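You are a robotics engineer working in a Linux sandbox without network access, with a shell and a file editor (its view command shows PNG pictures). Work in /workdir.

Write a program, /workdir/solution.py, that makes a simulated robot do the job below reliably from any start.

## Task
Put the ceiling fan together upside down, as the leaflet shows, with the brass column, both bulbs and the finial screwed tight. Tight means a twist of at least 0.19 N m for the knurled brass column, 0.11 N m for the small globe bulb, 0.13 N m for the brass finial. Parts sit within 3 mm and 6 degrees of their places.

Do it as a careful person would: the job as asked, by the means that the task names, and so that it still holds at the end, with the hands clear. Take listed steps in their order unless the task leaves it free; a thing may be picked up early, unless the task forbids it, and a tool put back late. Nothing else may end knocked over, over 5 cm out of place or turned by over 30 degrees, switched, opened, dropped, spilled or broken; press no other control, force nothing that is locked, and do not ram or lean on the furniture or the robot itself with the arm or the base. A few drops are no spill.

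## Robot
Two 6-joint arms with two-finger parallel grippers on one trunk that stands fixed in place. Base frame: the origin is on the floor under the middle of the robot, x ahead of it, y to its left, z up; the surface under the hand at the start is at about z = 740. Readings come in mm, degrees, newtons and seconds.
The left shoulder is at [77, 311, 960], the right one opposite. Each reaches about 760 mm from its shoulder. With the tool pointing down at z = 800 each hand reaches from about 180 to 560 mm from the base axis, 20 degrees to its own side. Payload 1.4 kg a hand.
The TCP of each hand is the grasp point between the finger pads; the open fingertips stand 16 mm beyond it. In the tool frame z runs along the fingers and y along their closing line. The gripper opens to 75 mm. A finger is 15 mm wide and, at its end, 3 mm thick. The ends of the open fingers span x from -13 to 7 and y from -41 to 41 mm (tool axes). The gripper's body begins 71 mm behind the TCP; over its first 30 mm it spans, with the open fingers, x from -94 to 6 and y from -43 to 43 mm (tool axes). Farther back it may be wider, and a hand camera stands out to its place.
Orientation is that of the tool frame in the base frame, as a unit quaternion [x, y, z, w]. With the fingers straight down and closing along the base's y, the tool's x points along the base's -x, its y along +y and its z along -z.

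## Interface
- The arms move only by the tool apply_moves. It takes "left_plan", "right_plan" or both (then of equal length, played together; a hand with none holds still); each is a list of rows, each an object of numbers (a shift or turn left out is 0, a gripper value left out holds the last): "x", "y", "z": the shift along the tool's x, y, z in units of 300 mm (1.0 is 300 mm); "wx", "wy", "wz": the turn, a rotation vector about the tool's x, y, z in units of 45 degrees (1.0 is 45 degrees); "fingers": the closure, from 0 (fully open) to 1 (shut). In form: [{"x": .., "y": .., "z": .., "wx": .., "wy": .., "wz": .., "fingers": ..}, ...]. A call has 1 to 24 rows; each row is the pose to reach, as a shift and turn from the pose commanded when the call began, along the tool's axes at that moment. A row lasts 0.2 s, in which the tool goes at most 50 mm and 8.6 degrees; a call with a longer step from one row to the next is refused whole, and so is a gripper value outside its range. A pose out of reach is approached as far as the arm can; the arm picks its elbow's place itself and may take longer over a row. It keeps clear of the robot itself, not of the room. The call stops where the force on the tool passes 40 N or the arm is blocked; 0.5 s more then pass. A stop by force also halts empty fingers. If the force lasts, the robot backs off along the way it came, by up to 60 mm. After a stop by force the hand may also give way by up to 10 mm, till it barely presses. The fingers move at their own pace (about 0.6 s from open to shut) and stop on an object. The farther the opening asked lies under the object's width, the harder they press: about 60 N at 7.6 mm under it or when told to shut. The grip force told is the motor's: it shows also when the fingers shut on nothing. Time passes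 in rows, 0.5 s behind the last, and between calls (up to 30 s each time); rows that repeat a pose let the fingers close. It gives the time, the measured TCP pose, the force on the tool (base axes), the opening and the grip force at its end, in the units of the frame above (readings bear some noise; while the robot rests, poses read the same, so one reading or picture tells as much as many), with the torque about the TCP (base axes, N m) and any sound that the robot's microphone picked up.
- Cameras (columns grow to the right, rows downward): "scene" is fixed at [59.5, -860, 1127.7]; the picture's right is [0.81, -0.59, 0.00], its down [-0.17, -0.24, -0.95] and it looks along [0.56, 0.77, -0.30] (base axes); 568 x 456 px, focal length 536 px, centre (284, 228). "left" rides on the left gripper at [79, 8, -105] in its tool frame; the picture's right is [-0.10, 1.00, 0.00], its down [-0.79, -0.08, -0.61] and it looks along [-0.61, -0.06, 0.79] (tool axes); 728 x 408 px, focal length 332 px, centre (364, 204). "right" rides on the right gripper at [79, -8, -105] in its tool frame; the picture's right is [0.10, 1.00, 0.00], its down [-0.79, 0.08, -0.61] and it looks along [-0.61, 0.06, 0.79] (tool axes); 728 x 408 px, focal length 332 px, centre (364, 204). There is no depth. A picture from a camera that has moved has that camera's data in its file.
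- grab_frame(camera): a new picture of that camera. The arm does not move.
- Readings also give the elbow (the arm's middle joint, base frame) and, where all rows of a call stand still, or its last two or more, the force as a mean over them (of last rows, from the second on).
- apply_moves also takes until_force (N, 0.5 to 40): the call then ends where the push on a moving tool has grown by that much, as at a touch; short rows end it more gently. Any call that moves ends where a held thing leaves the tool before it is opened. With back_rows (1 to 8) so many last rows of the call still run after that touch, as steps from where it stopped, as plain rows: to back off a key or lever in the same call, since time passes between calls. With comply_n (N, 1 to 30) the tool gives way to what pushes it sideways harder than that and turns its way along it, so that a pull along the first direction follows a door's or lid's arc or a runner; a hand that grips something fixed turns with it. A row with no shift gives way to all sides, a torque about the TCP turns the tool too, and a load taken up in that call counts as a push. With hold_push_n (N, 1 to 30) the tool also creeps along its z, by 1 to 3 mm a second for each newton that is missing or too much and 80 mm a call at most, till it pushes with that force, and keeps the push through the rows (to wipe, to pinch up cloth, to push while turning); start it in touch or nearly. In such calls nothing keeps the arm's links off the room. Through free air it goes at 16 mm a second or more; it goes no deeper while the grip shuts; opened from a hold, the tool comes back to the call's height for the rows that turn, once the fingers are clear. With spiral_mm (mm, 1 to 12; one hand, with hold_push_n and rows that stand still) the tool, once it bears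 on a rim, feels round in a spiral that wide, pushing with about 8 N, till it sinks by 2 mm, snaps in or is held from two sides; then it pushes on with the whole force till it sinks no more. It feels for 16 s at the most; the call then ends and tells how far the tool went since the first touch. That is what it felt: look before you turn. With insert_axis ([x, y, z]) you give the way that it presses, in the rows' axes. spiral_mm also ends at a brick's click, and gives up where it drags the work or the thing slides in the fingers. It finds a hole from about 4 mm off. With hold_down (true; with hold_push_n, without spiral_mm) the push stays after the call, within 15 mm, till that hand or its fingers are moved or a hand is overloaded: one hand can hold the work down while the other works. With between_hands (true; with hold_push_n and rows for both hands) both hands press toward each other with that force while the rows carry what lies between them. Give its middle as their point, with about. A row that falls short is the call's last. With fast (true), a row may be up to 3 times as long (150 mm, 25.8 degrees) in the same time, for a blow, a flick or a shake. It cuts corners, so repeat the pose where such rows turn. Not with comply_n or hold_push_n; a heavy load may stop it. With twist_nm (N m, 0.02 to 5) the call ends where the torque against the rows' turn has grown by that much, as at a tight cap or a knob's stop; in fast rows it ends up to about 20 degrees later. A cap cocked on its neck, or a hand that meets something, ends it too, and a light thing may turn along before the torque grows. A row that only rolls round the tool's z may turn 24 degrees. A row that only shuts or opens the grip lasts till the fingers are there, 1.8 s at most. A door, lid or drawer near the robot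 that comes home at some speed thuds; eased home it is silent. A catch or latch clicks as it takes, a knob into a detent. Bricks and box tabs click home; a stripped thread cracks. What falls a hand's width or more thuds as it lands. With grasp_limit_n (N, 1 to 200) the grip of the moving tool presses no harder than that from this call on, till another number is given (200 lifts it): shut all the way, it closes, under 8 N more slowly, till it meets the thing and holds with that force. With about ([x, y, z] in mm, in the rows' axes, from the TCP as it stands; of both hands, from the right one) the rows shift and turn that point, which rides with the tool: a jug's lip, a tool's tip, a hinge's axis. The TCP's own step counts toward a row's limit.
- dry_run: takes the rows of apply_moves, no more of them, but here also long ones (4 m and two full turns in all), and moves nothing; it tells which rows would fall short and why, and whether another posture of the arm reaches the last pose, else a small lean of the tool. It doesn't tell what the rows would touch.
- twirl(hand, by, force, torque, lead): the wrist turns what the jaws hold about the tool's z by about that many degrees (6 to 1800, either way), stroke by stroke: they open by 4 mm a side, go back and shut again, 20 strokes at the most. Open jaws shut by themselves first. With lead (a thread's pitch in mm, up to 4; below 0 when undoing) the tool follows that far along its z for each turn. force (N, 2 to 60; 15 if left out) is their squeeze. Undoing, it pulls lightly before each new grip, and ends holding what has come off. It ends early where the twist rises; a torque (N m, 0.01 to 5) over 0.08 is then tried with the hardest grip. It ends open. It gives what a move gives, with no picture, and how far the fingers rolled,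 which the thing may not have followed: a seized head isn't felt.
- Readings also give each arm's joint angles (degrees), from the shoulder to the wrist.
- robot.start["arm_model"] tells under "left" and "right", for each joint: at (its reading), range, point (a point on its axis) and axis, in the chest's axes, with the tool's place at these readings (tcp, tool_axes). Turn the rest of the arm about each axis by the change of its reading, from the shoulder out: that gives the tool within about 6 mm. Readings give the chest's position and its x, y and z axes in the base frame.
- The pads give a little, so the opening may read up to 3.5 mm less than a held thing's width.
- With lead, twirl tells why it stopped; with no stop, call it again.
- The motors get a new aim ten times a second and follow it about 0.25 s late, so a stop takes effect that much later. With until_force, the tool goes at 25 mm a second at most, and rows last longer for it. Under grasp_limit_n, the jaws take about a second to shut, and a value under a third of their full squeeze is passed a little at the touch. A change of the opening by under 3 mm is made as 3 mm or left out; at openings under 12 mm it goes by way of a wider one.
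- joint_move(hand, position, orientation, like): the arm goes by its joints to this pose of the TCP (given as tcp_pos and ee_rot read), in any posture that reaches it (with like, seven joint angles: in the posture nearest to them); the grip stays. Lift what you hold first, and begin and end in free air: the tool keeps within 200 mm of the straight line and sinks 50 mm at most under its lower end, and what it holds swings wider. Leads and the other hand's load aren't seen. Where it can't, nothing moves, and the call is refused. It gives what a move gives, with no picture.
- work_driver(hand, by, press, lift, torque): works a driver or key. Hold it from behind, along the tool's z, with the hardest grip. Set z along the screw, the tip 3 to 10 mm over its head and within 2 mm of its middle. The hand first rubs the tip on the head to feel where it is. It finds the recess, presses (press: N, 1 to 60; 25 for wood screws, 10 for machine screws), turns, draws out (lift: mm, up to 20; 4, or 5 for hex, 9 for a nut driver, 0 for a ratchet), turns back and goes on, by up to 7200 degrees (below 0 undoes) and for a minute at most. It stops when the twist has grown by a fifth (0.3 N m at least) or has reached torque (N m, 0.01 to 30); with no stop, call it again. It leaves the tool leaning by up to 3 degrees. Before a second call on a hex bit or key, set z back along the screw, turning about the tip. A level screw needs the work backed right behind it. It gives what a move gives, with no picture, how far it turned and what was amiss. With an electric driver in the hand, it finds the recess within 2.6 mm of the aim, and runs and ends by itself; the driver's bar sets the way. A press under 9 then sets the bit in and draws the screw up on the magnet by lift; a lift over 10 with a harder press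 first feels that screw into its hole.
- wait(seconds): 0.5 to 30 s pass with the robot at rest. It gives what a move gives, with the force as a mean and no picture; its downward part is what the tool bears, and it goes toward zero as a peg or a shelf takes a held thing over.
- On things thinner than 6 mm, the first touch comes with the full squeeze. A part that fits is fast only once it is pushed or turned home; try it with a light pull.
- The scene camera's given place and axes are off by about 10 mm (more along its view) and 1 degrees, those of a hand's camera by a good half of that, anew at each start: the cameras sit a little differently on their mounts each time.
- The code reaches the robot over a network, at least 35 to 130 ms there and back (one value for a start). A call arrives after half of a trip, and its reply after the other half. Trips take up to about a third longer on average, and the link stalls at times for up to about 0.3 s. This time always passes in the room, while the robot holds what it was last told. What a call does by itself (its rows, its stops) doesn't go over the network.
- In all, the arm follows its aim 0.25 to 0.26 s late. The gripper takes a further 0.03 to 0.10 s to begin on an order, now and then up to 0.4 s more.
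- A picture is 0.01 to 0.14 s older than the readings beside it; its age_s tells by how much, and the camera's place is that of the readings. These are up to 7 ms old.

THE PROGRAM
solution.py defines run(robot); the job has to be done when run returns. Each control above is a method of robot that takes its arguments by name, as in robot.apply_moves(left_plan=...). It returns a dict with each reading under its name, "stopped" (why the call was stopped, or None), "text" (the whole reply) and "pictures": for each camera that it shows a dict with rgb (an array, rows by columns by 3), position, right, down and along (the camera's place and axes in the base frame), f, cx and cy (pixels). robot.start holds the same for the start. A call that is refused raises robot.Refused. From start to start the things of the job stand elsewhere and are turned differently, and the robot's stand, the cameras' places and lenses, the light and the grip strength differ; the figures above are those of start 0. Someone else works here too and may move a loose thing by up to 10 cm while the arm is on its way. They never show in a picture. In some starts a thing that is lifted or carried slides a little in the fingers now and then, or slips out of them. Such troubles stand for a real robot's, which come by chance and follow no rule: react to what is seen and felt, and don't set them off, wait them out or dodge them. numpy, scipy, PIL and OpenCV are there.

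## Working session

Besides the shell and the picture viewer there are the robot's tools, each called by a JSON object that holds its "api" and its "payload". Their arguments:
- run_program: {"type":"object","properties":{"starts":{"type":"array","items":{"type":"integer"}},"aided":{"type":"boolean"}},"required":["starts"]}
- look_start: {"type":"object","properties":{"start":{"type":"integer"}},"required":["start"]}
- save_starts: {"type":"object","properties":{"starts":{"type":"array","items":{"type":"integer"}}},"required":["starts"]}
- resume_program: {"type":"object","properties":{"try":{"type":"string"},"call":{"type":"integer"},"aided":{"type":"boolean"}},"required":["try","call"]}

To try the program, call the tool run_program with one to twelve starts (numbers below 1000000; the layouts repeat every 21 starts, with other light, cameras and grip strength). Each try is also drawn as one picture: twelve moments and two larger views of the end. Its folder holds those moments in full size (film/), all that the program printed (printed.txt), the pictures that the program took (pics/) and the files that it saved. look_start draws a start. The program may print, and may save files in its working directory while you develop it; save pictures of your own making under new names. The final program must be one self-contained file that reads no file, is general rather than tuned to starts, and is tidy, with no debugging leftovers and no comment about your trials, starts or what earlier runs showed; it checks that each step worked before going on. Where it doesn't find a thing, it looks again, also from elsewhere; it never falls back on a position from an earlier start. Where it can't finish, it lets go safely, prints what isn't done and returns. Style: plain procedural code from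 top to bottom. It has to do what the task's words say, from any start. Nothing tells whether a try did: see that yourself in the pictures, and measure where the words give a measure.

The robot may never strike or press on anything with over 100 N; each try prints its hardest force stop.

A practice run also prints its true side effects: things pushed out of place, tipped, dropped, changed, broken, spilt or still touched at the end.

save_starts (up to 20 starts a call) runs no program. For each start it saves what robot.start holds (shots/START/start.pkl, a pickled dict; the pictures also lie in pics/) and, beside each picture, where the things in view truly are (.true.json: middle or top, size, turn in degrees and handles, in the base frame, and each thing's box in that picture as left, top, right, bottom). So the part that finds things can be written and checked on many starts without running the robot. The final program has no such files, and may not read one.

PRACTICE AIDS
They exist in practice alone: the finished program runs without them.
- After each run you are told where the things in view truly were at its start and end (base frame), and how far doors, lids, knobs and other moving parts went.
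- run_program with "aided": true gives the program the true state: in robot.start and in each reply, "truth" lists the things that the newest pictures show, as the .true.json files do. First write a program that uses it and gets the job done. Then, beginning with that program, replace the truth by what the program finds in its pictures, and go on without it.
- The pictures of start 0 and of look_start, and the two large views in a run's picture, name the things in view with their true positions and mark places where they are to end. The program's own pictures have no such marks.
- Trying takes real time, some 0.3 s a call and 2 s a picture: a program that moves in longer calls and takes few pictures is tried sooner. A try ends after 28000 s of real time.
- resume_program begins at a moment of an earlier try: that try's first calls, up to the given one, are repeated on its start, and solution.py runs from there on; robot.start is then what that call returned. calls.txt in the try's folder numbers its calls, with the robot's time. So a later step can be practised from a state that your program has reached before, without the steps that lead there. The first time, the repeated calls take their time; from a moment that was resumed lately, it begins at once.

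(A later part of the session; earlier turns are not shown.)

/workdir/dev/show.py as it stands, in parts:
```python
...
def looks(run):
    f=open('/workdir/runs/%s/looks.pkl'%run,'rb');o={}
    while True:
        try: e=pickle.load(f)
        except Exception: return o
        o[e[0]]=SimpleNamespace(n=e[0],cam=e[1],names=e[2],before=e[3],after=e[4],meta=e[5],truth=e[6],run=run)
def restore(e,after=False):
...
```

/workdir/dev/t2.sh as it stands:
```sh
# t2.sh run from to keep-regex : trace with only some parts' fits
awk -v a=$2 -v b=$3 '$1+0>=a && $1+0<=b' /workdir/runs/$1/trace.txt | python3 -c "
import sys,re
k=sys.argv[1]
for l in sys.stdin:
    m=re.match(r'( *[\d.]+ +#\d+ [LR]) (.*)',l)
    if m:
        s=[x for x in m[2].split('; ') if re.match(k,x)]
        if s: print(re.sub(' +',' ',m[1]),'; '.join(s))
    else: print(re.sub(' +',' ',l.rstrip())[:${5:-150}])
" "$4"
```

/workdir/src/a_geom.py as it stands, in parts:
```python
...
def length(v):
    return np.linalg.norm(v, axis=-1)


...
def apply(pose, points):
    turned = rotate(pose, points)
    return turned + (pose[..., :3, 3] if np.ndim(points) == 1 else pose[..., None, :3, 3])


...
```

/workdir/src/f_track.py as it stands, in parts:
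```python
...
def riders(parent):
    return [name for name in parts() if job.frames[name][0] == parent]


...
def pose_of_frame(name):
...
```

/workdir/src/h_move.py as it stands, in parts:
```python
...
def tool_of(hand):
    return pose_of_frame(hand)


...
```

```bash
cd /workdir; for s in 018_start84 018_start88 018_start101 017_start65 017_start63 017_start67; do echo == $s; grep -E "take right bulb|close_on.*bulb|FAILED.*bulb" runs/$s/trace.txt | sed -E 's/motor\[[^]]*\] y[-0-9]+ t[0-9]//' | awk '$1+0<700' | cut -c1-180; done; cd dev; cat > a11.py <<'E'
from show import *
for run in ('018_start84','018_start88','018_start101','018_start98','017_start65','017_start63','017_start67'):
    L=looks(run)
    for n,e in L.items():
        if e.cam!='right' or e.before['reply']['t']>700: continue
        restore(e,True);t=tool_of('right')
        if length((t[:3,3]-SHOULDERS['right'])[:2])>640 and t[2,3]<800 and not riders('right'):
            b=min([b for b in('bulb 1','bulb 2') if b in job.frames],key=lambda b:length(pose_of_frame(b)[:3,3]-t[:3,3]))
            print(run[-3:],n,job.angles['right'].round(),'ball in tool',apply(inv(t)@pose_of_frame(b),38.6*Z).round(1),'cam z %.0f'%pose_of_frame('right camera')[2,3],'F',np.round(e.before['reply']['right_contact_force']),'o',e.before['reply']['right_opening'])
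E
python a11.py
```

```text
== 018_start84
  72.8 > take right bulb 1 [-10 -7 39 -71 47 -14]
  83.4  FAILED in take : the bulb 1 lies otherwise than it seemed
  92.0 > take right bulb 1 [-9 8 39 65 51 -2]
  98.6  FAILED in take : the bulb 1 lies otherwise than it seemed
 105.0 > take right bulb 1 [-9 9 39 61 55 -11]
 120.8  = close_on F[-1.4 0 0.8] M[-0.06 -0.03 -0.01] o29.9 g34 [35.9 -24.7 4.2 -60.6 -54.8 12.4]  bulb[469 -172 761] y-84 t74 bulb[719 -62 761] y-24 t74
 165.9  = close_on F[0.1 -0.1 0.1] M[0.01 -0.02 0] o29.2 g36 [-15.1 -23.9 31.1 -138 -27.6 -39.7]  bulb[469 -172 761] y-84 t74 bulb[398 -393 761] y-78 t74
 322.4 > take right bulb 1 [-3 0 35 0 61 0]
 348.4  = close_on F[-0.7 0.3 0] M[0 -0.03 0] o30.6 g36 [32.3 0.1 -14.3 0.2 -61.3 0.2]  bulb[407 383 761] y-80 t74 bulb[398 -393 761] y-78 t74
== 018_start88
  44.3 > take right bulb 2 [-6 -6 48 -153 -17 -27]
  61.9  = close_on F[0.3 -0.2 -0.1] M[0.02 0.02 0] o29.0 g32 [-10.3 13.9 45.6 152.8 16.9 27.3]  bulb[441 -207 761] y126 t74 bulb[787 -271 761] y21 t74
  83.8 > take right bulb 2 [-2 0 42 -156 0 -90]
  91.5  FAILED in take : the bulb 2 lies otherwise than it seemed
== 018_start101
  71.3 > take right bulb 1 [0 0 43 -173 0 -50]
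  90.2  = close_on F[-2.4 -1.1 0] M[-0.03 -0.01 -0.02] o29.4 g41 [-24.1 0.1 36.9 172.7 0 50]  bulb[459 -225 761] y158 t74 bulb[667 -55 761] y2 t74
== 017_start65
  73.0 > take right bulb 2 [-3 -1 41 -128 37 -96]
  91.1  = close_on F[-0.6 -0.1 0.7] M[0.01 0.01 0.01] o31.3 g36 [-35.8 17.6 15 129.1 -37 96.4]  bulb[481 -172 761] y9 t74 bulb[729 -37 761] y50 t74
== 017_start63
  70.0 > take right bulb 1 [-9 8 41 74 55 4]
  91.7  = close_on F[1.5 0.6 -0.2] M[-0.02 -0.01 0.01] o29.8 g36 [28.6 -31.8 11.8 -74.4 -54.2 -2.5]  bulb[469 -172 761] y-84 t74 bulb[719 -62 761] y-24 t74
 131.4  = close_on F[-0.4 0.5 0] M[0 -0.02 0] o30.2 g36 [-4.5 -23.1 38.8 -140.7 -29.3 -29.9]  bulb[469 -172 761] y-84 t74 bulb[387 -376 761] y-160 t74
 171.2  = close_on F[-0.1 0.2 0] M[0.02 0.02 0.01] o30.6 g36 [33.9 -1.1 14.9 3.5 -106.8 -5]  bulb[407 382 761] y-36 t74 bulb[387 -376 761] y-160 t74
 332.8  = close_on F[-0.2 0 0] M[-0.01 0 0] o30.6 g36 [34.9 -1.2 16.4 3.7 -107.8 -5.3]  bulb[403 382 761] y-40 t74 bulb[387 -376 761] y-160 t74
 565.5  = close_on F[-0.1 -0.3 -0.2] M[0 -0.01 -0.02] o30.6 g35 [34.3 -1.1 16.4 3.5 -107.6 -4.9]  bulb[402 384 761] y-40 t74 bulb[387 -376 761] y-160 t74
== 017_start67
  68.1 > take right bulb 1 [-4 1 38 13 106 2]
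  85.7  = close_on F[-0.2 -0.1 0.1] M[0.03 -0.01 0] o30.4 g32 [34.5 -5.3 15.2 -13.2 -105.9 -1.5]  bulb[441 -207 761] y126 t74 bulb[787 -271 761] y21 t74
 219.8 > take right bulb 2 [-8 -5 46 -131 32 -24]
 234.6  FAILED in take : the bulb 2 lies otherwise than it seemed
t84 23 [ 15.  76.  44.   8. -33. -50.] ball in tool [10.1  4.2 24. ] cam z 786 F [0. 0. 0.] o 46.1
t84 24 [ 15.  80.  37.  11. -34. -51.] ball in tool [ 3.9  2.2 13. ] cam z 774 F [2. 0. 1.] o 46.1
t84 25 [ 16.  80.  38.   9. -34. -51.] ball in tool [ 2.6 -0.7 10.8] cam z 771 F [-2.  0. -0.] o 46.1
t88 10 [ -2.  78.  40.   4. -22. -38.] ball in tool [15.5  6.2 26. ] cam z 785 F [ 1. -0. -0.] o 46.1
t88 11 [ -2.  83.  33.   6. -23. -39.] ball in tool [ 4.5  0.8 12.5] cam z 767 F [ 2. -0. -1.] o 46.1
t88 99 [45. 68. 52. 12. 19. 18.] ball in tool [ 162.2 -289.5 -152.5] cam z 792 F [-2. -1.  0.] o 72.0
t88 100 [45. 72. 48. 11. 18. 18.] ball in tool [ 157.5 -290.8 -169.6] cam z 782 F [-1. -0. -1.] o 72.0
t88 101 [44. 72. 49. 11. 17. 16.] ball in tool [ 162.  -284.  -173.8] cam z 778 F [-1. -1.  1.] o 72.0
t88 102 [44. 72. 49. 10. 17. 16.] ball in tool [ 160.  -283.4 -174.6] cam z 776 F [0. 0. 0.] o 72.0
101 17 [21. 73. 40. 28.  1.  6.] ball in tool [ 5.7  1.6 22.1] cam z 815 F [-1.  0.  0.] o 46.1
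101 18 [21. 77. 37. 28.  1.  6.] ball in tool [-3.5  1.2  3.9] cam z 795 F [-3. -1. -0.] o 46.1
t98 66 [ 15.  80.  35.  14. -40. -52.] ball in tool [ 8.4 -0.7 24.9] cam z 779 F [ 3.  0. -1.] o 46.2
t98 67 [ 14.  89.  21.  20. -43. -55.] ball in tool [-8.6 -9.  11. ] cam z 754 F [-6. -3.  3.] o 46.5
t98 68 [ 14.  87.  24.  18. -43. -55.] ball in tool [-1.2 -2.9 13.5] cam z 762 F [-9. -4.  5.] o 46.5
t98 69 [ 14.  88.  23.  18. -43. -54.] ball in tool [-0.7 -1.3 13.2] cam z 763 F [-2. -2.  3.] o 46.5
t98 109 [45. 70. 47. 17. 21. 24.] ball in tool [ -99.9 -254.4  152.5] cam z 802 F [ 0. -0. -0.] o 72.0
t98 110 [45. 73. 44. 16. 19. 22.] ball in tool [-101.5 -258.   134.2] cam z 788 F [-3. -2. -0.] o 72.0
t98 111 [45. 74. 42. 18. 20. 24.] ball in tool [-106.1 -255.7  138.7] cam z 788 F [1. 0. 1.] o 72.0
t63 17 [ 19.  72.  52.   0. -17. -30.] ball in tool [ 9.4  2.  25.4] cam z 782 F [ 3.  1. -1.] o 46.0
t63 18 [ 19.  75.  47.   1. -17. -30.] ball in tool [ 3.2  1.4 14.4] cam z 771 F [ 0.  1. -1.] o 46.0
t63 19 [ 19.  76.  47.   1. -18. -30.] ball in tool [ 3.3  0.4 14.7] cam z 770 F [-2. -0.  1.] o 46.0
t63 20 [ 19.  77.  44.   1. -18. -30.] ball in tool [ 6.6  3.8 10.4] cam z 770 F [ 2.  0. -1.] o 46.0
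t67 94 [45. 68. 53. 10. 19. 18.] ball in tool [ -25.7 -461.9   80. ] cam z 801 F [-0. -1. -1.] o 71.8
t67 95 [45. 72. 49. 10. 19. 18.] ball in tool [ -34.8 -463.6   62.4] cam z 784 F [-1. -1. -0.] o 71.8
```

```bash
cd /workdir; cat dev/tw.py; for s in 84 90 88 93; do echo == $s; python dev/tw.py 018_start$s "finial" | cut -c1-260 | tail -14; done
```

```text
import sys,re
run=sys.argv[1];names=sys.argv[2].split(',') if len(sys.argv)>2 else None
cur=None;line=''
for l in open('/workdir/runs/%s/trace.txt'%run):
    m=re.match(r'\s*([\d.]+)\s+> screw_tight (.*)',l)
    if m: cur=m.group(2).strip();show=not names or cur in names
    if m and show: print('--',run,cur,'t',m.group(1))
    if re.search(r'> (put_in|clear_hands)',l): cur=None
    if not cur or not show: continue
    if 'best_turning' in l: print('  ',l.split('=')[1].strip())
    elif '= roll ' in l: line='roll'
    elif 'close_on' in l and '=' in l:
        mm=re.search(r'o([\d.]+) g(\d+).*motor\[.*?\] y(-?\d+)',l);line='grip o%s g%s motor %s:'%mm.groups() if mm else 'grip?'
    elif 'twist_of' in l:
        mm=re.search(r'twist_of (\S+) yaw (\S+)',l);line+=' %.2f@%.0f'%(float(mm.group(1)),float(mm.group(2)))
    elif 'make_sure' in l:
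        mm=re.search(r'make_sure \[(\S+) (\S+) (\S+)',l);tr=re.findall(r'\[\S+ \S+ (\d+)\] y(-?\d+)',l)
        print('   %s %s -> h%s true %s'%(l.split()[0],line,mm.group(3),' '.join('%s/%s'%t for t in tr)));line=''
    elif re.search('FAILED|SOUND|STOPPED',l): print(l.strip()[:150])
== 84
   1724.2 roll -> h0.8 true 1015/-53
   1737.3 roll -> h0.3 true 1014/-74
   1750.4 grip o22.3 g59 motor 7: -0.03@26 -0.01@19 -0.01@12 -> h0.3 true 1014/-95
   1764.7 roll -> h0.1 true 1014/-147
   1779.5 grip o23.0 g60 motor 7: 0.10@27 0.08@22 0.02@17 0.08@13 -> h0.1 true 1014/-167
   1793.5 roll -> h0.1 true 1014/-167
   1812.8 grip o22.7 g61 motor 7: 0.04@30 0.18@25 0.16@22 0.17@19 0.21@16 0.21@13 0.29@13 -> h0.1 true 1014/179
   1833.9 grip o23.0 g60 motor 7: 0.11@32 0.10@28 0.13@26 0.05@22 -0.01@19 0.07@17 0.10@14 0.15@13 -> h0.1 true 1014/179
   1855.0 grip o23.0 g60 motor 7: 0.15@32 0.12@28 0.17@26 0.08@22 0.07@19 0.04@16 0.17@14 0.16@13 -> h0.1 true 1014/178
   1875.8 grip o22.7 g60 motor 6: 0.12@32 0.16@29 0.05@25 0.05@22 0.01@19 0.04@16 0.16@14 0.22@13 -> h0.1 true 1014/178
   1896.7 grip o22.7 g60 motor 6: 0.15@32 0.13@28 0.08@25 0.07@22 0.03@19 0.09@16 0.12@13 0.16@12 -> h0.1 true 1014/177
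   1917.5 grip o22.7 g60 motor 6: 0.13@32 0.18@28 0.15@25 0.05@22 0.03@19 0.05@16 0.15@13 0.22@13 -> h0.1 true 1014/177
   1926.9 grip o22.7 g60 motor 6: 0.21@32 0.18@29 -> h0.1 true 1014/177
   1929.8  -> h0.1 true 1014/177
== 90
   1474.0 roll -> h4.6 true 1019/147
   1487.0 roll -> h3.7 true 1018/155
   1499.9 roll -> h2.7 true 1017/-172
   1512.8 roll -> h1.9 true 1016/-150
   1525.8 roll -> h0.7 true 1015/-115
   1538.7 roll -> h0.2 true 1015/-105
   1551.7 grip o22.5 g58 motor 8: -0.05@25 -0.02@18 -0.04@11 -> h0.2 true 1014/-129
   1565.8 roll -> h0.2 true 1014/144
   1581.8 grip o22.5 g58 motor 8: 0.07@27 0.14@21 0.21@18 0.16@15 0.17@12 -> h0.2 true 1014/122
   1602.4 grip o22.8 g58 motor 8: 0.13@32 0.06@28 0.21@25 -0.02@21 -0.03@19 0.11@16 0.13@13 0.18@13 -> h0.2 true 1014/118
   1622.8 grip o22.8 g58 motor 8: 0.16@32 0.13@28 0.14@25 0.09@22 0.06@19 0.01@16 0.09@13 0.13@12 -> h0.2 true 1014/117
   1643.1 grip o22.8 g58 motor 8: 0.18@32 0.18@29 0.14@25 0.11@22 0.01@19 -0.04@16 0.03@14 0.10@12 -> h0.2 true 1014/115
   1654.3 grip o22.5 g58 motor 7: 0.14@32 0.21@29 0.22@26 -> h0.2 true 1014/107
   1657.1  -> h0.1 true 1014/107
== 88
-- 018_start88 finial t 1784.3
   best_turning_grasp left back 0 pitch 68 [-35 11 108 -7 -1 -1]
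   1811.3 roll -> h3.9 true 1019/-173
   1824.4 roll -> h2.9 true 1018/-166
   1837.5 roll -> h2 true 1017/-140
   1850.6 roll -> h0.9 true 1016/-137
   1863.6 roll -> h-0.2 true 1015/-173
   1876.5 grip o22.6 g54 motor 6: -0.01@-42 -0.02@-49 -0.03@-56 -> h-0.2 true 1015/166
   1890.5 roll -> h-0.4 true 1014/-112
   1903.5 grip o22.6 g54 motor 6: -0.02@-41 -0.03@-49 0.01@-55 -> h-0.5 true 1014/-132
   1917.3 roll -> h-0.5 true 1014/-132
   1933.3 grip o22.8 g54 motor 6: 0.11@-41 0.18@-45 0.09@-48 0.18@-52 0.26@-55 -> h-0.5 true 1014/-152
   1950.1 grip o23.0 g54 motor 6: 0.13@-36 0.08@-40 0.10@-43 0.09@-46 0.22@-48 0.27@-51 -> h-0.5 true 1014/-153
   1953.0  -> h-0.5 true 1014/-153
== 93
   best_turning_grasp left back 0 pitch 68 [-36 9 111 -8 -4 -1]
   1458.4 roll -> h4.2 true 1019/160
   1471.2 roll -> h3.1 true 1018/169
   1484.1 roll -> h2.4 true 1017/-127
   1496.9 roll -> h1.4 true 1016/-124
   1509.7 roll -> h0.4 true 1015/-121
   1522.5 roll -> h-0.2 true 1014/-94
   1536.9 grip o23.0 g50 motor 7: 0.01@-40 0.02@-47 0.04@-53 0.03@-54 -> h-0.2 true 1014/-115
   1550.5 roll -> h-0.2 true 1014/-176
   1564.3 grip o22.9 g50 motor 7: 0.02@-38 -0.01@-45 0.03@-51 0.07@-53 -> h-0.2 true 1014/171
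   1578.0 roll -> h-0.3 true 1014/171
   1596.4 grip o22.9 g50 motor 7: 0.16@-37 0.19@-40 0.18@-44 0.15@-46 0.18@-49 0.17@-52 0.19@-53 -> h-0.3 true 1014/151
   1614.8 grip o23.0 g50 motor 7: 0.14@-34 -0.01@-38 0.01@-41 0.13@-43 0.23@-46 0.20@-49 0.26@-52 -> h-0.3 true 1014/147
   1617.7  -> h-0.3 true 1014/147
```

```bash
cd /workdir; for s in 84 88 90 101; do echo == $s; python dev/tw.py 018_start$s "bulb,column" | cut -c1-200 | tail -22; done
```

```text
== 84
-- 018_start84 column t 960.1
   best_turning_grasp right back 0 pitch 48 [36 20 97 15 4 3]
   988.9 roll -> h8.6 true 968/-33
   1002.0 roll -> h7.5 true 967/76
   1015.0 roll -> h6.5 true 966/171
   1028.0 roll -> h5.4 true 965/-91
   1041.2 roll -> h4.3 true 964/17
   1054.2 roll -> h3.4 true 963/128
   1067.1 roll -> h2.4 true 962/-101
   1080.2 roll -> h1.4 true 961/9
   1093.3 roll -> h0.9 true 960/-123
   1106.5 roll -> h0.8 true 960/-124
   1122.8 grip o23.0 g60 motor 7: 0.14@24 0.16@18 0.18@14 0.30@11 0.31@10 -> h0.9 true 960/-143
   1132.6 grip o23.0 g60 motor 7: 0.32@30 0.39@26 -> h0.9 true 960/-144
   1135.5  -> h0.8 true 960/-144
== 88
-- 018_start88 column t 999.7
   best_turning_grasp left back 0 pitch 48 [-35 24 92 16 1 0]
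   1028.2 roll -> h8.8 true 968/-31
   1041.5 roll -> h7.7 true 967/58
   1054.3 roll -> h6.4 true 966/123
   1067.3 roll -> h5.2 true 964/-178
   1080.2 roll -> h4 true 963/-95
   1093.2 roll -> h2.9 true 962/-11
   1106.2 roll -> h1.7 true 961/59
   1119.4 roll -> h1.2 true 960/-71
   1132.5 roll -> h1.2 true 960/-71
   1147.1 grip o23.0 g54 motor 7: 0.09@-42 0.15@-49 0.22@-53 0.27@-56 -> h1.2 true 960/-89
   1156.5 grip o23.0 g54 motor 7: 0.32@-36 0.27@-41 -> h1.2 true 960/-91
   1159.4  -> h1.2 true 960/-91
== 90
-- 018_start90 column t 757.0
   best_turning_grasp right back 0 pitch 48 [37 21 96 16 4 4]
   787.8 roll -> h8.6 true 968/-70
   800.7 roll -> h7.7 true 967/65
   813.6 roll -> h6.6 true 966/162
   826.4 roll -> h5.6 true 965/-71
   839.4 roll -> h4.5 true 964/39
   852.3 roll -> h3.6 true 963/166
   865.2 roll -> h2.5 true 962/-88
   878.0 roll -> h1.5 true 961/20
   890.8 roll -> h0.9 true 960/-155
   903.6 roll -> h0.9 true 960/-158
   916.5 roll -> h0.8 true 960/-158
   931.1 grip o23.1 g58 motor 9: 0.05@23 0.14@16 0.21@11 0.26@10 -> h0.8 true 960/-177
   942.4 grip o23.1 g58 motor 9: 0.30@30 0.32@26 0.35@23 -> h0.8 true 960/-179
   945.1  -> h0.8 true 960/-179
== 101
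-- 018_start101 column t 695.2
   best_turning_grasp left back -0 pitch 48 [-38 20 97 15 -5 -5]
   722.8 roll -> h8.8 true 968/-30
   736.0 roll -> h7.8 true 967/90
   749.2 roll -> h6.8 true 966/-136
   762.4 roll -> h5.9 true 965/2
   775.5 roll -> h4.8 true 964/118
   788.6 roll -> h3.8 true 963/-116
   801.7 roll -> h2.9 true 962/4
   814.8 roll -> h1.9 true 961/120
   827.9 roll -> h1.1 true 960/-101
   841.0 roll -> h1 true 960/-127
   854.1 roll -> h1.1 true 960/-127
   871.0 grip o23.0 g51 motor 6: 0.10@-38 0.18@-44 0.27@-47 0.32@-50 0.29@-52 -> h1 true 960/-145
   882.5 grip o23.0 g51 motor 6: 0.34@-31 0.22@-36 0.27@-38 -> h1 true 960/-146
   885.5  -> h1 true 960/-146
```

```bash
cd /workdir; for s in 84 88 101; do python dev/tw.py 018_start$s "bulb 1,bulb 2" | cut -c1-170 | grep -v 'roll -> h[1-9]'; done; bash dev/t2.sh 018_start104 1170 1265 shade 130 | grep -v settle
```

```text
-- 018_start84 bulb 1 t 1193.2
   best_turning_grasp left back -0 pitch 58 [-20 21 104 11 42 33]
   1248.0 roll -> h0 true 761/-80 922/40
   1269.7 grip o30.6 g41 motor 7: 0.06@-74 0.08@-77 0.09@-81 0.11@-84 0.14@-86 0.15@-90 0.16@-92 0.12@-93 -> h-0.1 true 761/-80 922/18
   1277.4 grip o31.0 g41 motor 7: 0.54@-73 -> h-0.1 true 761/-80 922/18
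   1280.4  -> h0 true 761/-80 922/18
-- 018_start84 bulb 2 t 1391.0
   best_turning_grasp right back 0 pitch 58 [16 37 76 48 -56 -67]
   1434.0 roll -> h0.6 true 922/66 922/17
   1447.2 roll -> h0.3 true 922/33 922/17
   1465.1 grip o30.6 g42 motor 7: 0.03@-269 0.13@88 0.14@85 0.15@82 0.12@79 0.69@77 -> h0.2 true 922/16 922/17
   1468.0  -> h0.3 true 922/16 922/17
-- 018_start88 bulb 1 t 1227.6
   best_turning_grasp left back -0 pitch 58 [-20 23 101 10 40 33]
   1269.4 roll -> h0.3 true 922/44 761/36
   1282.4 roll -> h0.2 true 922/22 761/36
   1299.8 grip o31.0 g43 motor 7: 0.07@-73 0.11@-76 0.14@-79 0.07@-82 0.10@-85 0.42@-87 -> h0.1 true 922/5 761/36
   1302.8  -> h0.2 true 922/5 761/36
-- 018_start88 bulb 2 t 1380.9
   best_turning_grasp right back 0 pitch 58 [16 37 75 43 -54 -61]
   1439.0 roll -> h0.3 true 922/5 922/82
   1459.2 grip o30.5 g43 motor 7: 0.05@87 0.07@84 0.10@81 0.14@78 0.16@75 0.19@72 0.69@70 -> h0.2 true 922/4 922/64
   1462.0  -> h0.2 true 922/4 922/64
-- 018_start101 bulb 1 t 979.5
   best_turning_grasp left back -0 pitch 58 [-21 19 108 7 40 31]
   1034.7 roll -> h0.2 true 761/158 922/7
   1056.4 grip o30.7 g45 motor 6: 0.05@-72 0.10@-75 0.09@-78 0.08@-81 0.09@-84 0.10@-87 0.29@-90 0.56@-91 -> h0.1 true 761/158 922/-14
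   1059.2  -> h0.2 true 761/158 922/-14
-- 018_start101 bulb 2 t 1123.4
   best_turning_grasp right back 0 pitch 58 [17 30 87 35 -53 -56]
   1165.8 roll -> h0.9 true 922/-174 922/-14
   1179.0 roll -> h0.3 true 922/105 922/-14
   1192.4 roll -> h0.4 true 922/104 922/-15
   1208.5 grip o31.0 g46 motor 5: 0.11@85 0.16@82 0.14@79 0.12@76 0.62@74 -> h0.4 true 922/91 922/-15
   1211.5  -> h0.4 true 922/91 922/-15
1170.0 = close_on F[-0.6 0.3 0.1] M[-0.06 0 0.01] o37.1 g59 [85.6 0.2 57.9 -11.9 -119.6 7] motor[471 -2 835] y7 t0 shade[714 -436 
1172.5 #270 R shade 68/0.67
1178.6 #271 R shade 69/0.65
1183.4 #272 L shade 63/0.76[1 -0.6 -0.5]
1183.4 > enter right shade [472 -2 887 0 0 45]
1187.6 #273 R shade 68/0.66
1187.6 #274 L shade 63/0.63[-0.7 -0.9 -0.2]
1187.6 = look_twice [0.5 -0.8 48.8 0.9 -1.8 0] F[-0.1 0 -1.7] M[-0.03 0.03 0.03] o37.1 g58
1191.0 #275 R shade 69/0.66
1191.0 #276 L shade 59/0.61
1191.0 = look_twice [-1.4 -0.1 43.4 0.7 -0.8 0] F[-0.5 0 -2] M[-0.01 -0.01 0] o37.1 g58
1194.3 = line_up [-0.5 -0.3 44.6 0.8 -1.1 0] F[0.1 0.3 -2] M[-0.02 0.03 0] o37.1 g59
1196.5 = sink [0.9 0.4 29.3 -0.3 0.3 0] F[0.1 -0.6 -0.9] M[-0.01 -0.04 -0.01] o37.1 g59
1196.5 #277 R shade 69/0.64
1196.5 #278 L shade 53/0.62
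1196.5 = look_twice [1 0.7 29.4 -0.3 0.3 0] F[0.1 -0.6 -0.9] M[-0.01 -0.04 -0.01] o37.1 g59
1200.0 #279 R shade 69/0.66
1200.0 #280 L shade 52/0.56
1200.0 = look_twice [1.1 1.7 28.8 1.2 -1.8 0] F[-6.3 -4.4 4.9] M[-0.01 0.05 -0.01] o37.1 g59
1203.0 #281 R shade 68/0.66
1203.0 #282 L shade 52/0.54
1203.0 = look_twice [1 1.5 28.5 1.3 -2 0] F[-5.8 -4.6 6.2] M[-0.02 0.05 -0.02] o37.1 g59
1205.8 #283 R shade 68/0.65
1205.8 #284 L shade 52/0.56
1205.8 = look_twice [0.9 0.9 27.7 1.4 -2 0] F[-7.2 -4.2 7.4] M[-0.01 0.02 -0.02] o37.1 g59
1210.8 #285 R shade 69/0.57
1210.8 #286 L shade 41/0.73[1.3 3.7 0.9]
1210.8 = look_twice [0.2 1.1 3.4 -1.5 2.2 0] F[-3.1 -3.5 9.4] M[0.18 -0.02 0.07] o37.1 g58
1210.8 FAILED in lower : the shade won't go down
1210.8 > clear_hands
1216.4 > lay_down right shade [590 -413 749 0 0 -12]
1222.0 #287 R shade 68/0.65[0.1 -1.3 -0.8]
1230.3 #288 R shade 79/0.72
1233.2 #289 R shade 89/0.69[-0.7 -0.3 2.3]
1242.2 #291 R shade 69/0.83
1242.2 > put_in shade
1242.2 = best_fitting_grasp 0.97 right [582 -414 852 16 119 -9]
1242.2 > take right shade [-7 2 103 16 119 -9]
1247.4 #292 R shade 88/0.79
1250.0 #293 R shade 75/0.66[-0.1 -0.8 -0.2]
1252.3 #294 R shade 79/0.73[0.7 -0.4 -0.6]
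1254.3 = close_on F[-0.2 -0.2 0.1] M[-0.02 -0.06 0.02] o36.3 g59 [86.8 -0.2 56.3 -16.6 -118.8 9.5] motor[471 -2 835] y7 t0 shade[5
1256.6 #295 R shade 67/0.67
1262.8 #296 R shade 67/0.67
```

```bash
cd /workdir; wc -l src/*.py; cat src/l_hand.py
```

```text
    92 src/a_geom.py
   158 src/b_shapes.py
   125 src/c_parts.py
   154 src/d_edges.py
    45 src/e_kin.py
   225 src/f_track.py
   149 src/g_room.py
   135 src/h_move.py
   117 src/i_find.py
   281 src/j_plan.py
   136 src/k_look.py
   279 src/l_hand.py
   102 src/m_screw.py
   167 src/z_run.py
  2165 total


# ---------------------------------------------------------------- taking and laying down

def rise(hand, way, least):
    """Moves the hand along a way, by at least so much and on till it has room."""
    angles = angles_for(hand, shift(np.outer(np.arange(10, 141, 10), way)) @ tool_of(hand))
    room = clearance(hand, angles, scene_of(arm=other_hand(hand)), reach=15)
    blocked = (leeway(angles) < -3) | (room < np.maximum.accumulate(room).clip(0, 8) - 3) & (np.maximum.accumulate(room) > 0)
    scores = np.where(np.maximum.accumulate(blocked), -np.inf, room + np.minimum(np.arange(10, 141, 10), least))
    follow(hand, angles[:scores.argmax() + 1], 0.35, free=False)


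def leave(hand):
    rise(hand, retreat(tool_of(hand)), 50)


def tool_for(name, grasp):
    return as_gripped(name, pose_of_frame(name)) @ grasp


def approach(hand, name, grasp):
    """Brings the open fingers round a part, by way of a close look at it."""
    park(other_hand(hand))
    set_fingers(hand, GRIPS[kind_of(name)].opening)
    tool = tool_for(name, grasp)
    way = retreat(tool)
    travel(hand, angles_for(hand, shift(way * LIFTS[-1]) @ tool))
    scan(hand, name)
    if is_loose(name):
        level(name)
        change = six_of(inv(tool) @ tool_for(name, grasp))
        if length(change[:3]) > 15 or length(change[3:]) > 20 or not grasp_comfort(hand, name, pose_of_frame(name), grasp[None])[0]:
            raise Failed("the %s lies otherwise than it seemed" % name)
    slide(hand, shift(way * 18) @ tool_for(name, grasp))
    if look(hand, name).share < 0.25 and is_loose(name):
        raise Failed("the %s is not where it was" % name)
    for _ in range(3):
        slide(hand, tool_for(name, grasp), 0.3)
        look(hand, name)
        if length((tool_of(hand) - tool_for(name, grasp))[:3, 3]) < 2.2:
            break


def close_on(hand, name, squeeze=None):
    """Shuts the fingers on a part and returns its pose in the hand."""
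    own = GRIPS[kind_of(name)]
    set_fingers(hand, 0, squeeze or own.squeeze)
    if not grips(hand, name):
        raise Failed("the fingers did not get the %s" % name)
    hold = inv(tool_of(hand)) @ as_gripped(name, pose_of_frame(name))
    return shift(-apply(hold, own.point) * Y) @ hold


def take(hand, name, grasp):
    approach(hand, name, grasp)
    if is_loose(name):
        job.taken_from = pose_of_frame(name)
    attach(name, hand, close_on(hand, name), [1.5, 0.7, 1.5, 2, 3, 2])
    rise(hand, Z, 40)
    check_hold(hand, name)


def posture_for(hand, name, pose):
    """The angles at which the held part has this pose."""
    return angles_for(hand, pose @ inv(job.frames[name][1]))


def carry(hand, name, pose):
    travel(hand, posture_for(hand, name, pose))
    check_hold(hand, name)


def lay_down(hand, name, pose):
    """Lays the held part on the felt. The fingers stay round it till it has come to rest."""
    own = GRIPS[kind_of(name)]
    carry(hand, name, shift(35 * Z) @ pose)
    slide(hand, shift(6 * Z) @ pose @ inv(job.frames[name][1]), 0.25)
    if apply(pose_of_frame(name) - pose, own.point)[2] > 15:
        job.shunned.append(body_of(name, pose))
        raise Failed("something lies where the %s was to go" % name)
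    slide(hand, shift(-1.5 * Z) @ pose @ inv(job.frames[name][1]), 0.25, push=-1.5 * Z, free=False)
    laid = shift(((pose_of_frame(name) - pose)[:3, 3]) * [1, 1, 0]) @ pose
    set_fingers(hand, own.width + 4)
    attach(name, *resting_place(name, inv(pose_of_frame("board")) @ laid))
    pause(1)
    set_fingers(hand, own.opening)
    look(hand, name)
    leave(hand)
    scan(hand, name)


def plan_move(name):
    """The hand, grasp and new pose with which a loose part is best moved."""
    level(name)
    grasps, merit = moving_grasps(name)
    return best_move(name, HANDS, grasps, [merit * grasp_comfort(hand, name, pose_of_frame(name), grasps) for hand in HANDS])[1:]


def move_aside(name):
    hand, grasp, pose = plan_move(name)
    if hand is None:
        raise Failed("the %s is out of reach" % name)
    take(hand, name, grasp)
    lay_down(hand, name, pose)


def miss_of_motor(goal):
    """The shift, and the turn in degrees, that would bring the motor to a pose."""
    now = pose_of_frame("motor")
    return (goal - now)[:2, 3], turn_of(goal @ inv(now))[2]


def shove(goal):
    """Slides and turns the motor to a pose by its spindle, taking some of its weight."""
    for tries in range(4):
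        way, angle = miss_of_motor(goal)
        if length(way) < 12 + 4 * tries and abs(angle) < 5 + 1.5 * tries:
            return
        hand, grasp, pose = best_shove(goal)
        if hand is None:
            break
        approach(hand, "motor", grasp)
        hold = close_on(hand, "motor")
        for effort in (0.9, 1, 1.2, 1.4):
            way, angle = miss_of_motor(pose)
            if length(way) < 9 and abs(angle) < 4:
                break
            push = effort * unit(np.r_[way, 0.8 * angle]) * [7.5, 7.5, 0.28]
            slide(hand, pose @ inv(hold), 0.35, push=np.r_[push[:2], 8], twist=push[2], free=False)
            follow(hand, angles_for(hand, [shift(((pose @ inv(hold) - tool_of(hand))[2, 3]) * Z) @ tool_of(hand)]), free=False)
            now = inv(pose_of_frame("board")) @ tool_of(hand) @ hold
            attach("motor", "board", shift(now[:3, 3] * [1, 1, 0]) @ spin(Z, heading(now[:3, 0])), [5, 5, 0.2, 0.1, 0.1, 4])
            look(hand)
        set_fingers(hand, GRIPS["motor"].opening)
        loosen("motor", [1.5, 1.5, 0, 0, 0, 1.5])
        leave(hand)
        scan(hand)
    else:
        way, angle = miss_of_motor(goal)
        if length(way) < 25 and abs(angle) < 11:
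            return
    raise Failed("the motor can't be brought into place")


# ---------------------------------------------------------------- seating a part

def seat_pose(name):
    """The part's seat, turned as the part now is, as far as it may be."""
    carrier, pose = job.seats[name]
    pose = pose_of_frame(carrier) @ pose
    turned = heading((inv(pose) @ pose_of_frame(name))[:3, 0])
    return pose @ spin(Z, turned if is_round(name) else turned - wrap(turned, 180))


def offset(name):
    """Where a part's tip is from its place in the seat, and how the part is turned from that."""
    pose, now, tip = seat_pose(name), pose_of_frame(name), SEATS[kind_of(name)].tip
    return np.r_[apply(now, tip) - apply(pose, tip), turn_of(now @ inv(pose))]


def tip_rates(hand, name, angles):
    """How the held part's tip moves with each joint, in mm a degree."""
    links = true_links(hand, angles)
    tip = apply(links[6] @ job.frames[name][1], SEATS[kind_of(name)].tip)
    return np.radians(np.cross(joint_axes(links), tip - links[:6, :3, 3])).T


def look_twice(hand, name):
    """Looks at the held part with the hand's own camera, and then from the side with the other one."""
    look(hand, name)
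    check_hold(hand, name, other_hand(hand))


def hover_posture(hand, name):
    """The posture from which the shoulder alone brings the part down into the mouth of its seat."""
    angles = posture_for(hand, name, shift(SEATS[kind_of(name)].entry * Z) @ seat_pose(name))
    angles[1] += 7 / tip_rates(hand, name, angles)[2, 1]
    return angles


def line_up(hand, name, farther):
    """Brings the part just over the mouth of its seat: first with all joints, then finely with the wrist."""
    own = SEATS[kind_of(name)]
    slide(hand, true_links(hand, hover_posture(hand, name) - [0.3, 0.6, 0.6, 0.7, 0.6, 0.6])[6], 0.3)
    look_twice(hand, name)
    for _ in range(4):
        goal = hover_posture(hand, name)
        settle(hand, goal)
        errors = job.angles[hand] - goal
        miss = tip_rates(hand, name, goal) @ errors
        if length(miss[:2]) < 2.5 and abs(miss[2]) < 3 and np.abs(errors).max() < 0.7:
            break
    look_twice(hand, name)
    for _ in range(10):
        rates = tip_rates(hand, name, job.angles[hand])
        aim = own.entry * Z + farther * unit(-rates[:, 3] * [1, 1, 0])
        trim = np.linalg.solve(rates[:, [1, 3, 4]], aim - offset(name)[:3])[1:]
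        misses = (rates[:2, 3:5] - np.outer(rates[:2, 1], rates[2, 3:5]) / rates[2, 1]) * trim
        if length(misses.sum(1)) < own.slack:
            break
        settle(hand, job.angles[hand] + np.r_[0, 0, 0, trim, 0], 3 + np.flatnonzero(length(misses.T) > 0.45 * own.slack))


def sink(hand, name, depth):
    """Lowers the held part with the shoulder alone."""
    rows = 3 + int(abs(depth) / 6)
    change = np.eye(6)[1] * -depth / tip_rates(hand, name, job.angles[hand])[2, 1]
    drive(hand, job.angles[hand] + np.outer(np.arange(1, rows + 1) / rows, change), free=False)


def rub(hand, name):
    """Rubs a part that rests on the rim of its seat from side to side, so that it finds its way in."""
    rates = tip_rates(hand, name, job.angles[hand])
    out, sweeps = unit(-rates[:, 3] * [1, 1, 0]), np.arange(1, 19) / 3
    way = np.outer(sweeps / 3, out) + np.outer(1.6 * np.arcsin(np.sin(sweeps * np.pi)), np.cross(Z, out)) - 2.5 * Z
    rows = np.tile(job.angles[hand], (len(way), 1))
    rows[:, [1, 3, 4]] += np.linalg.solve(rates[:, [1, 3, 4]], way.T).T
    drive(hand, rows, push=-Z, free=False)


def enter(hand, name, pose):
    """Gets the held part into the mouth of its seat. After misses, it aims a little farther and nearer."""
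    own = SEATS[kind_of(name)]
    for farther in (0, 0, 1.5, -1.5, 0, 3, -3):
        line_up(hand, name, farther)
        for _ in range(2):
            sink(hand, name, offset(name)[2] - own.entry + 7)
            if not own.entry - min(own.depth, 5) < offset(name)[2] < own.entry - 2:
                break
        if offset(name)[2] > own.entry - min(own.depth / 2, 3.5):
            rub(hand, name)
        look_twice(hand, name)
        entered = offset(name)[2] < own.entry - min(own.depth - 2.7, 3.5) and length(offset(name)[:2]) < 2 + 2 * own.slack
        if entered and (kind_of(name) not in THREADS or bites(hand, name)):
            return
        slide(hand, shift((own.entry + 14 - offset(name)[2]) * Z) @ tool_of(hand), 0.3, free=False)
        swing(hand, name, turn_of(pose @ inv(seat_pose(name)))[2])
    raise Failed("the %s won't go in" % name)


def lower(hand, name):
    """Lets an entered part down onto its seat, pressing harder where it catches."""
    push = 1
    while push < 9:
        height = offset(name)[2]
        goal = shift(max(height - 20, -4) * Z) @ seat_pose(name)
        slide(hand, goal @ inv(job.frames[name][1]), 0.15, push=-push * Z, free=False)
        if not 1 < offset(name)[2] < height - 3:
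            look_twice(hand, name)
            if offset(name)[2] < 1.5:
                return
            push *= 2
    raise Failed("the %s won't go down" % name)


def make_sure(hand, name):
    """Looks whether a part is still in its seat."""
    for _ in range(2):
        seen = look(hand, name)
        if seen.share > 0.25 or seen.amount < plain_amount(name):
            return
        loosen(name, SEATS[kind_of(name)].play + [0, 0, 3, 0, 0, 0])
    forget(name)
    raise Failed("the %s has not stayed in its seat" % name)


def let_go(hand, name):
    """Opens the fingers from a part that the fan now bears, and takes the hand away."""
    carrier = job.seats[name][0]
    height = max(offset(name)[2], 0) if kind_of(name) in THREADS else 0
    pose = shift(height * Z) @ inv(pose_of_frame(carrier)) @ seat_pose(name)
    set_fingers(hand, GRIPS[kind_of(name)].width + 12)
    attach(name, carrier, pose, SEATS[kind_of(name)].play)
    look(other_hand(hand), name)
    look(hand, name)
    leave(hand)
    look(other_hand(hand), name)
    make_sure(hand, name)
```

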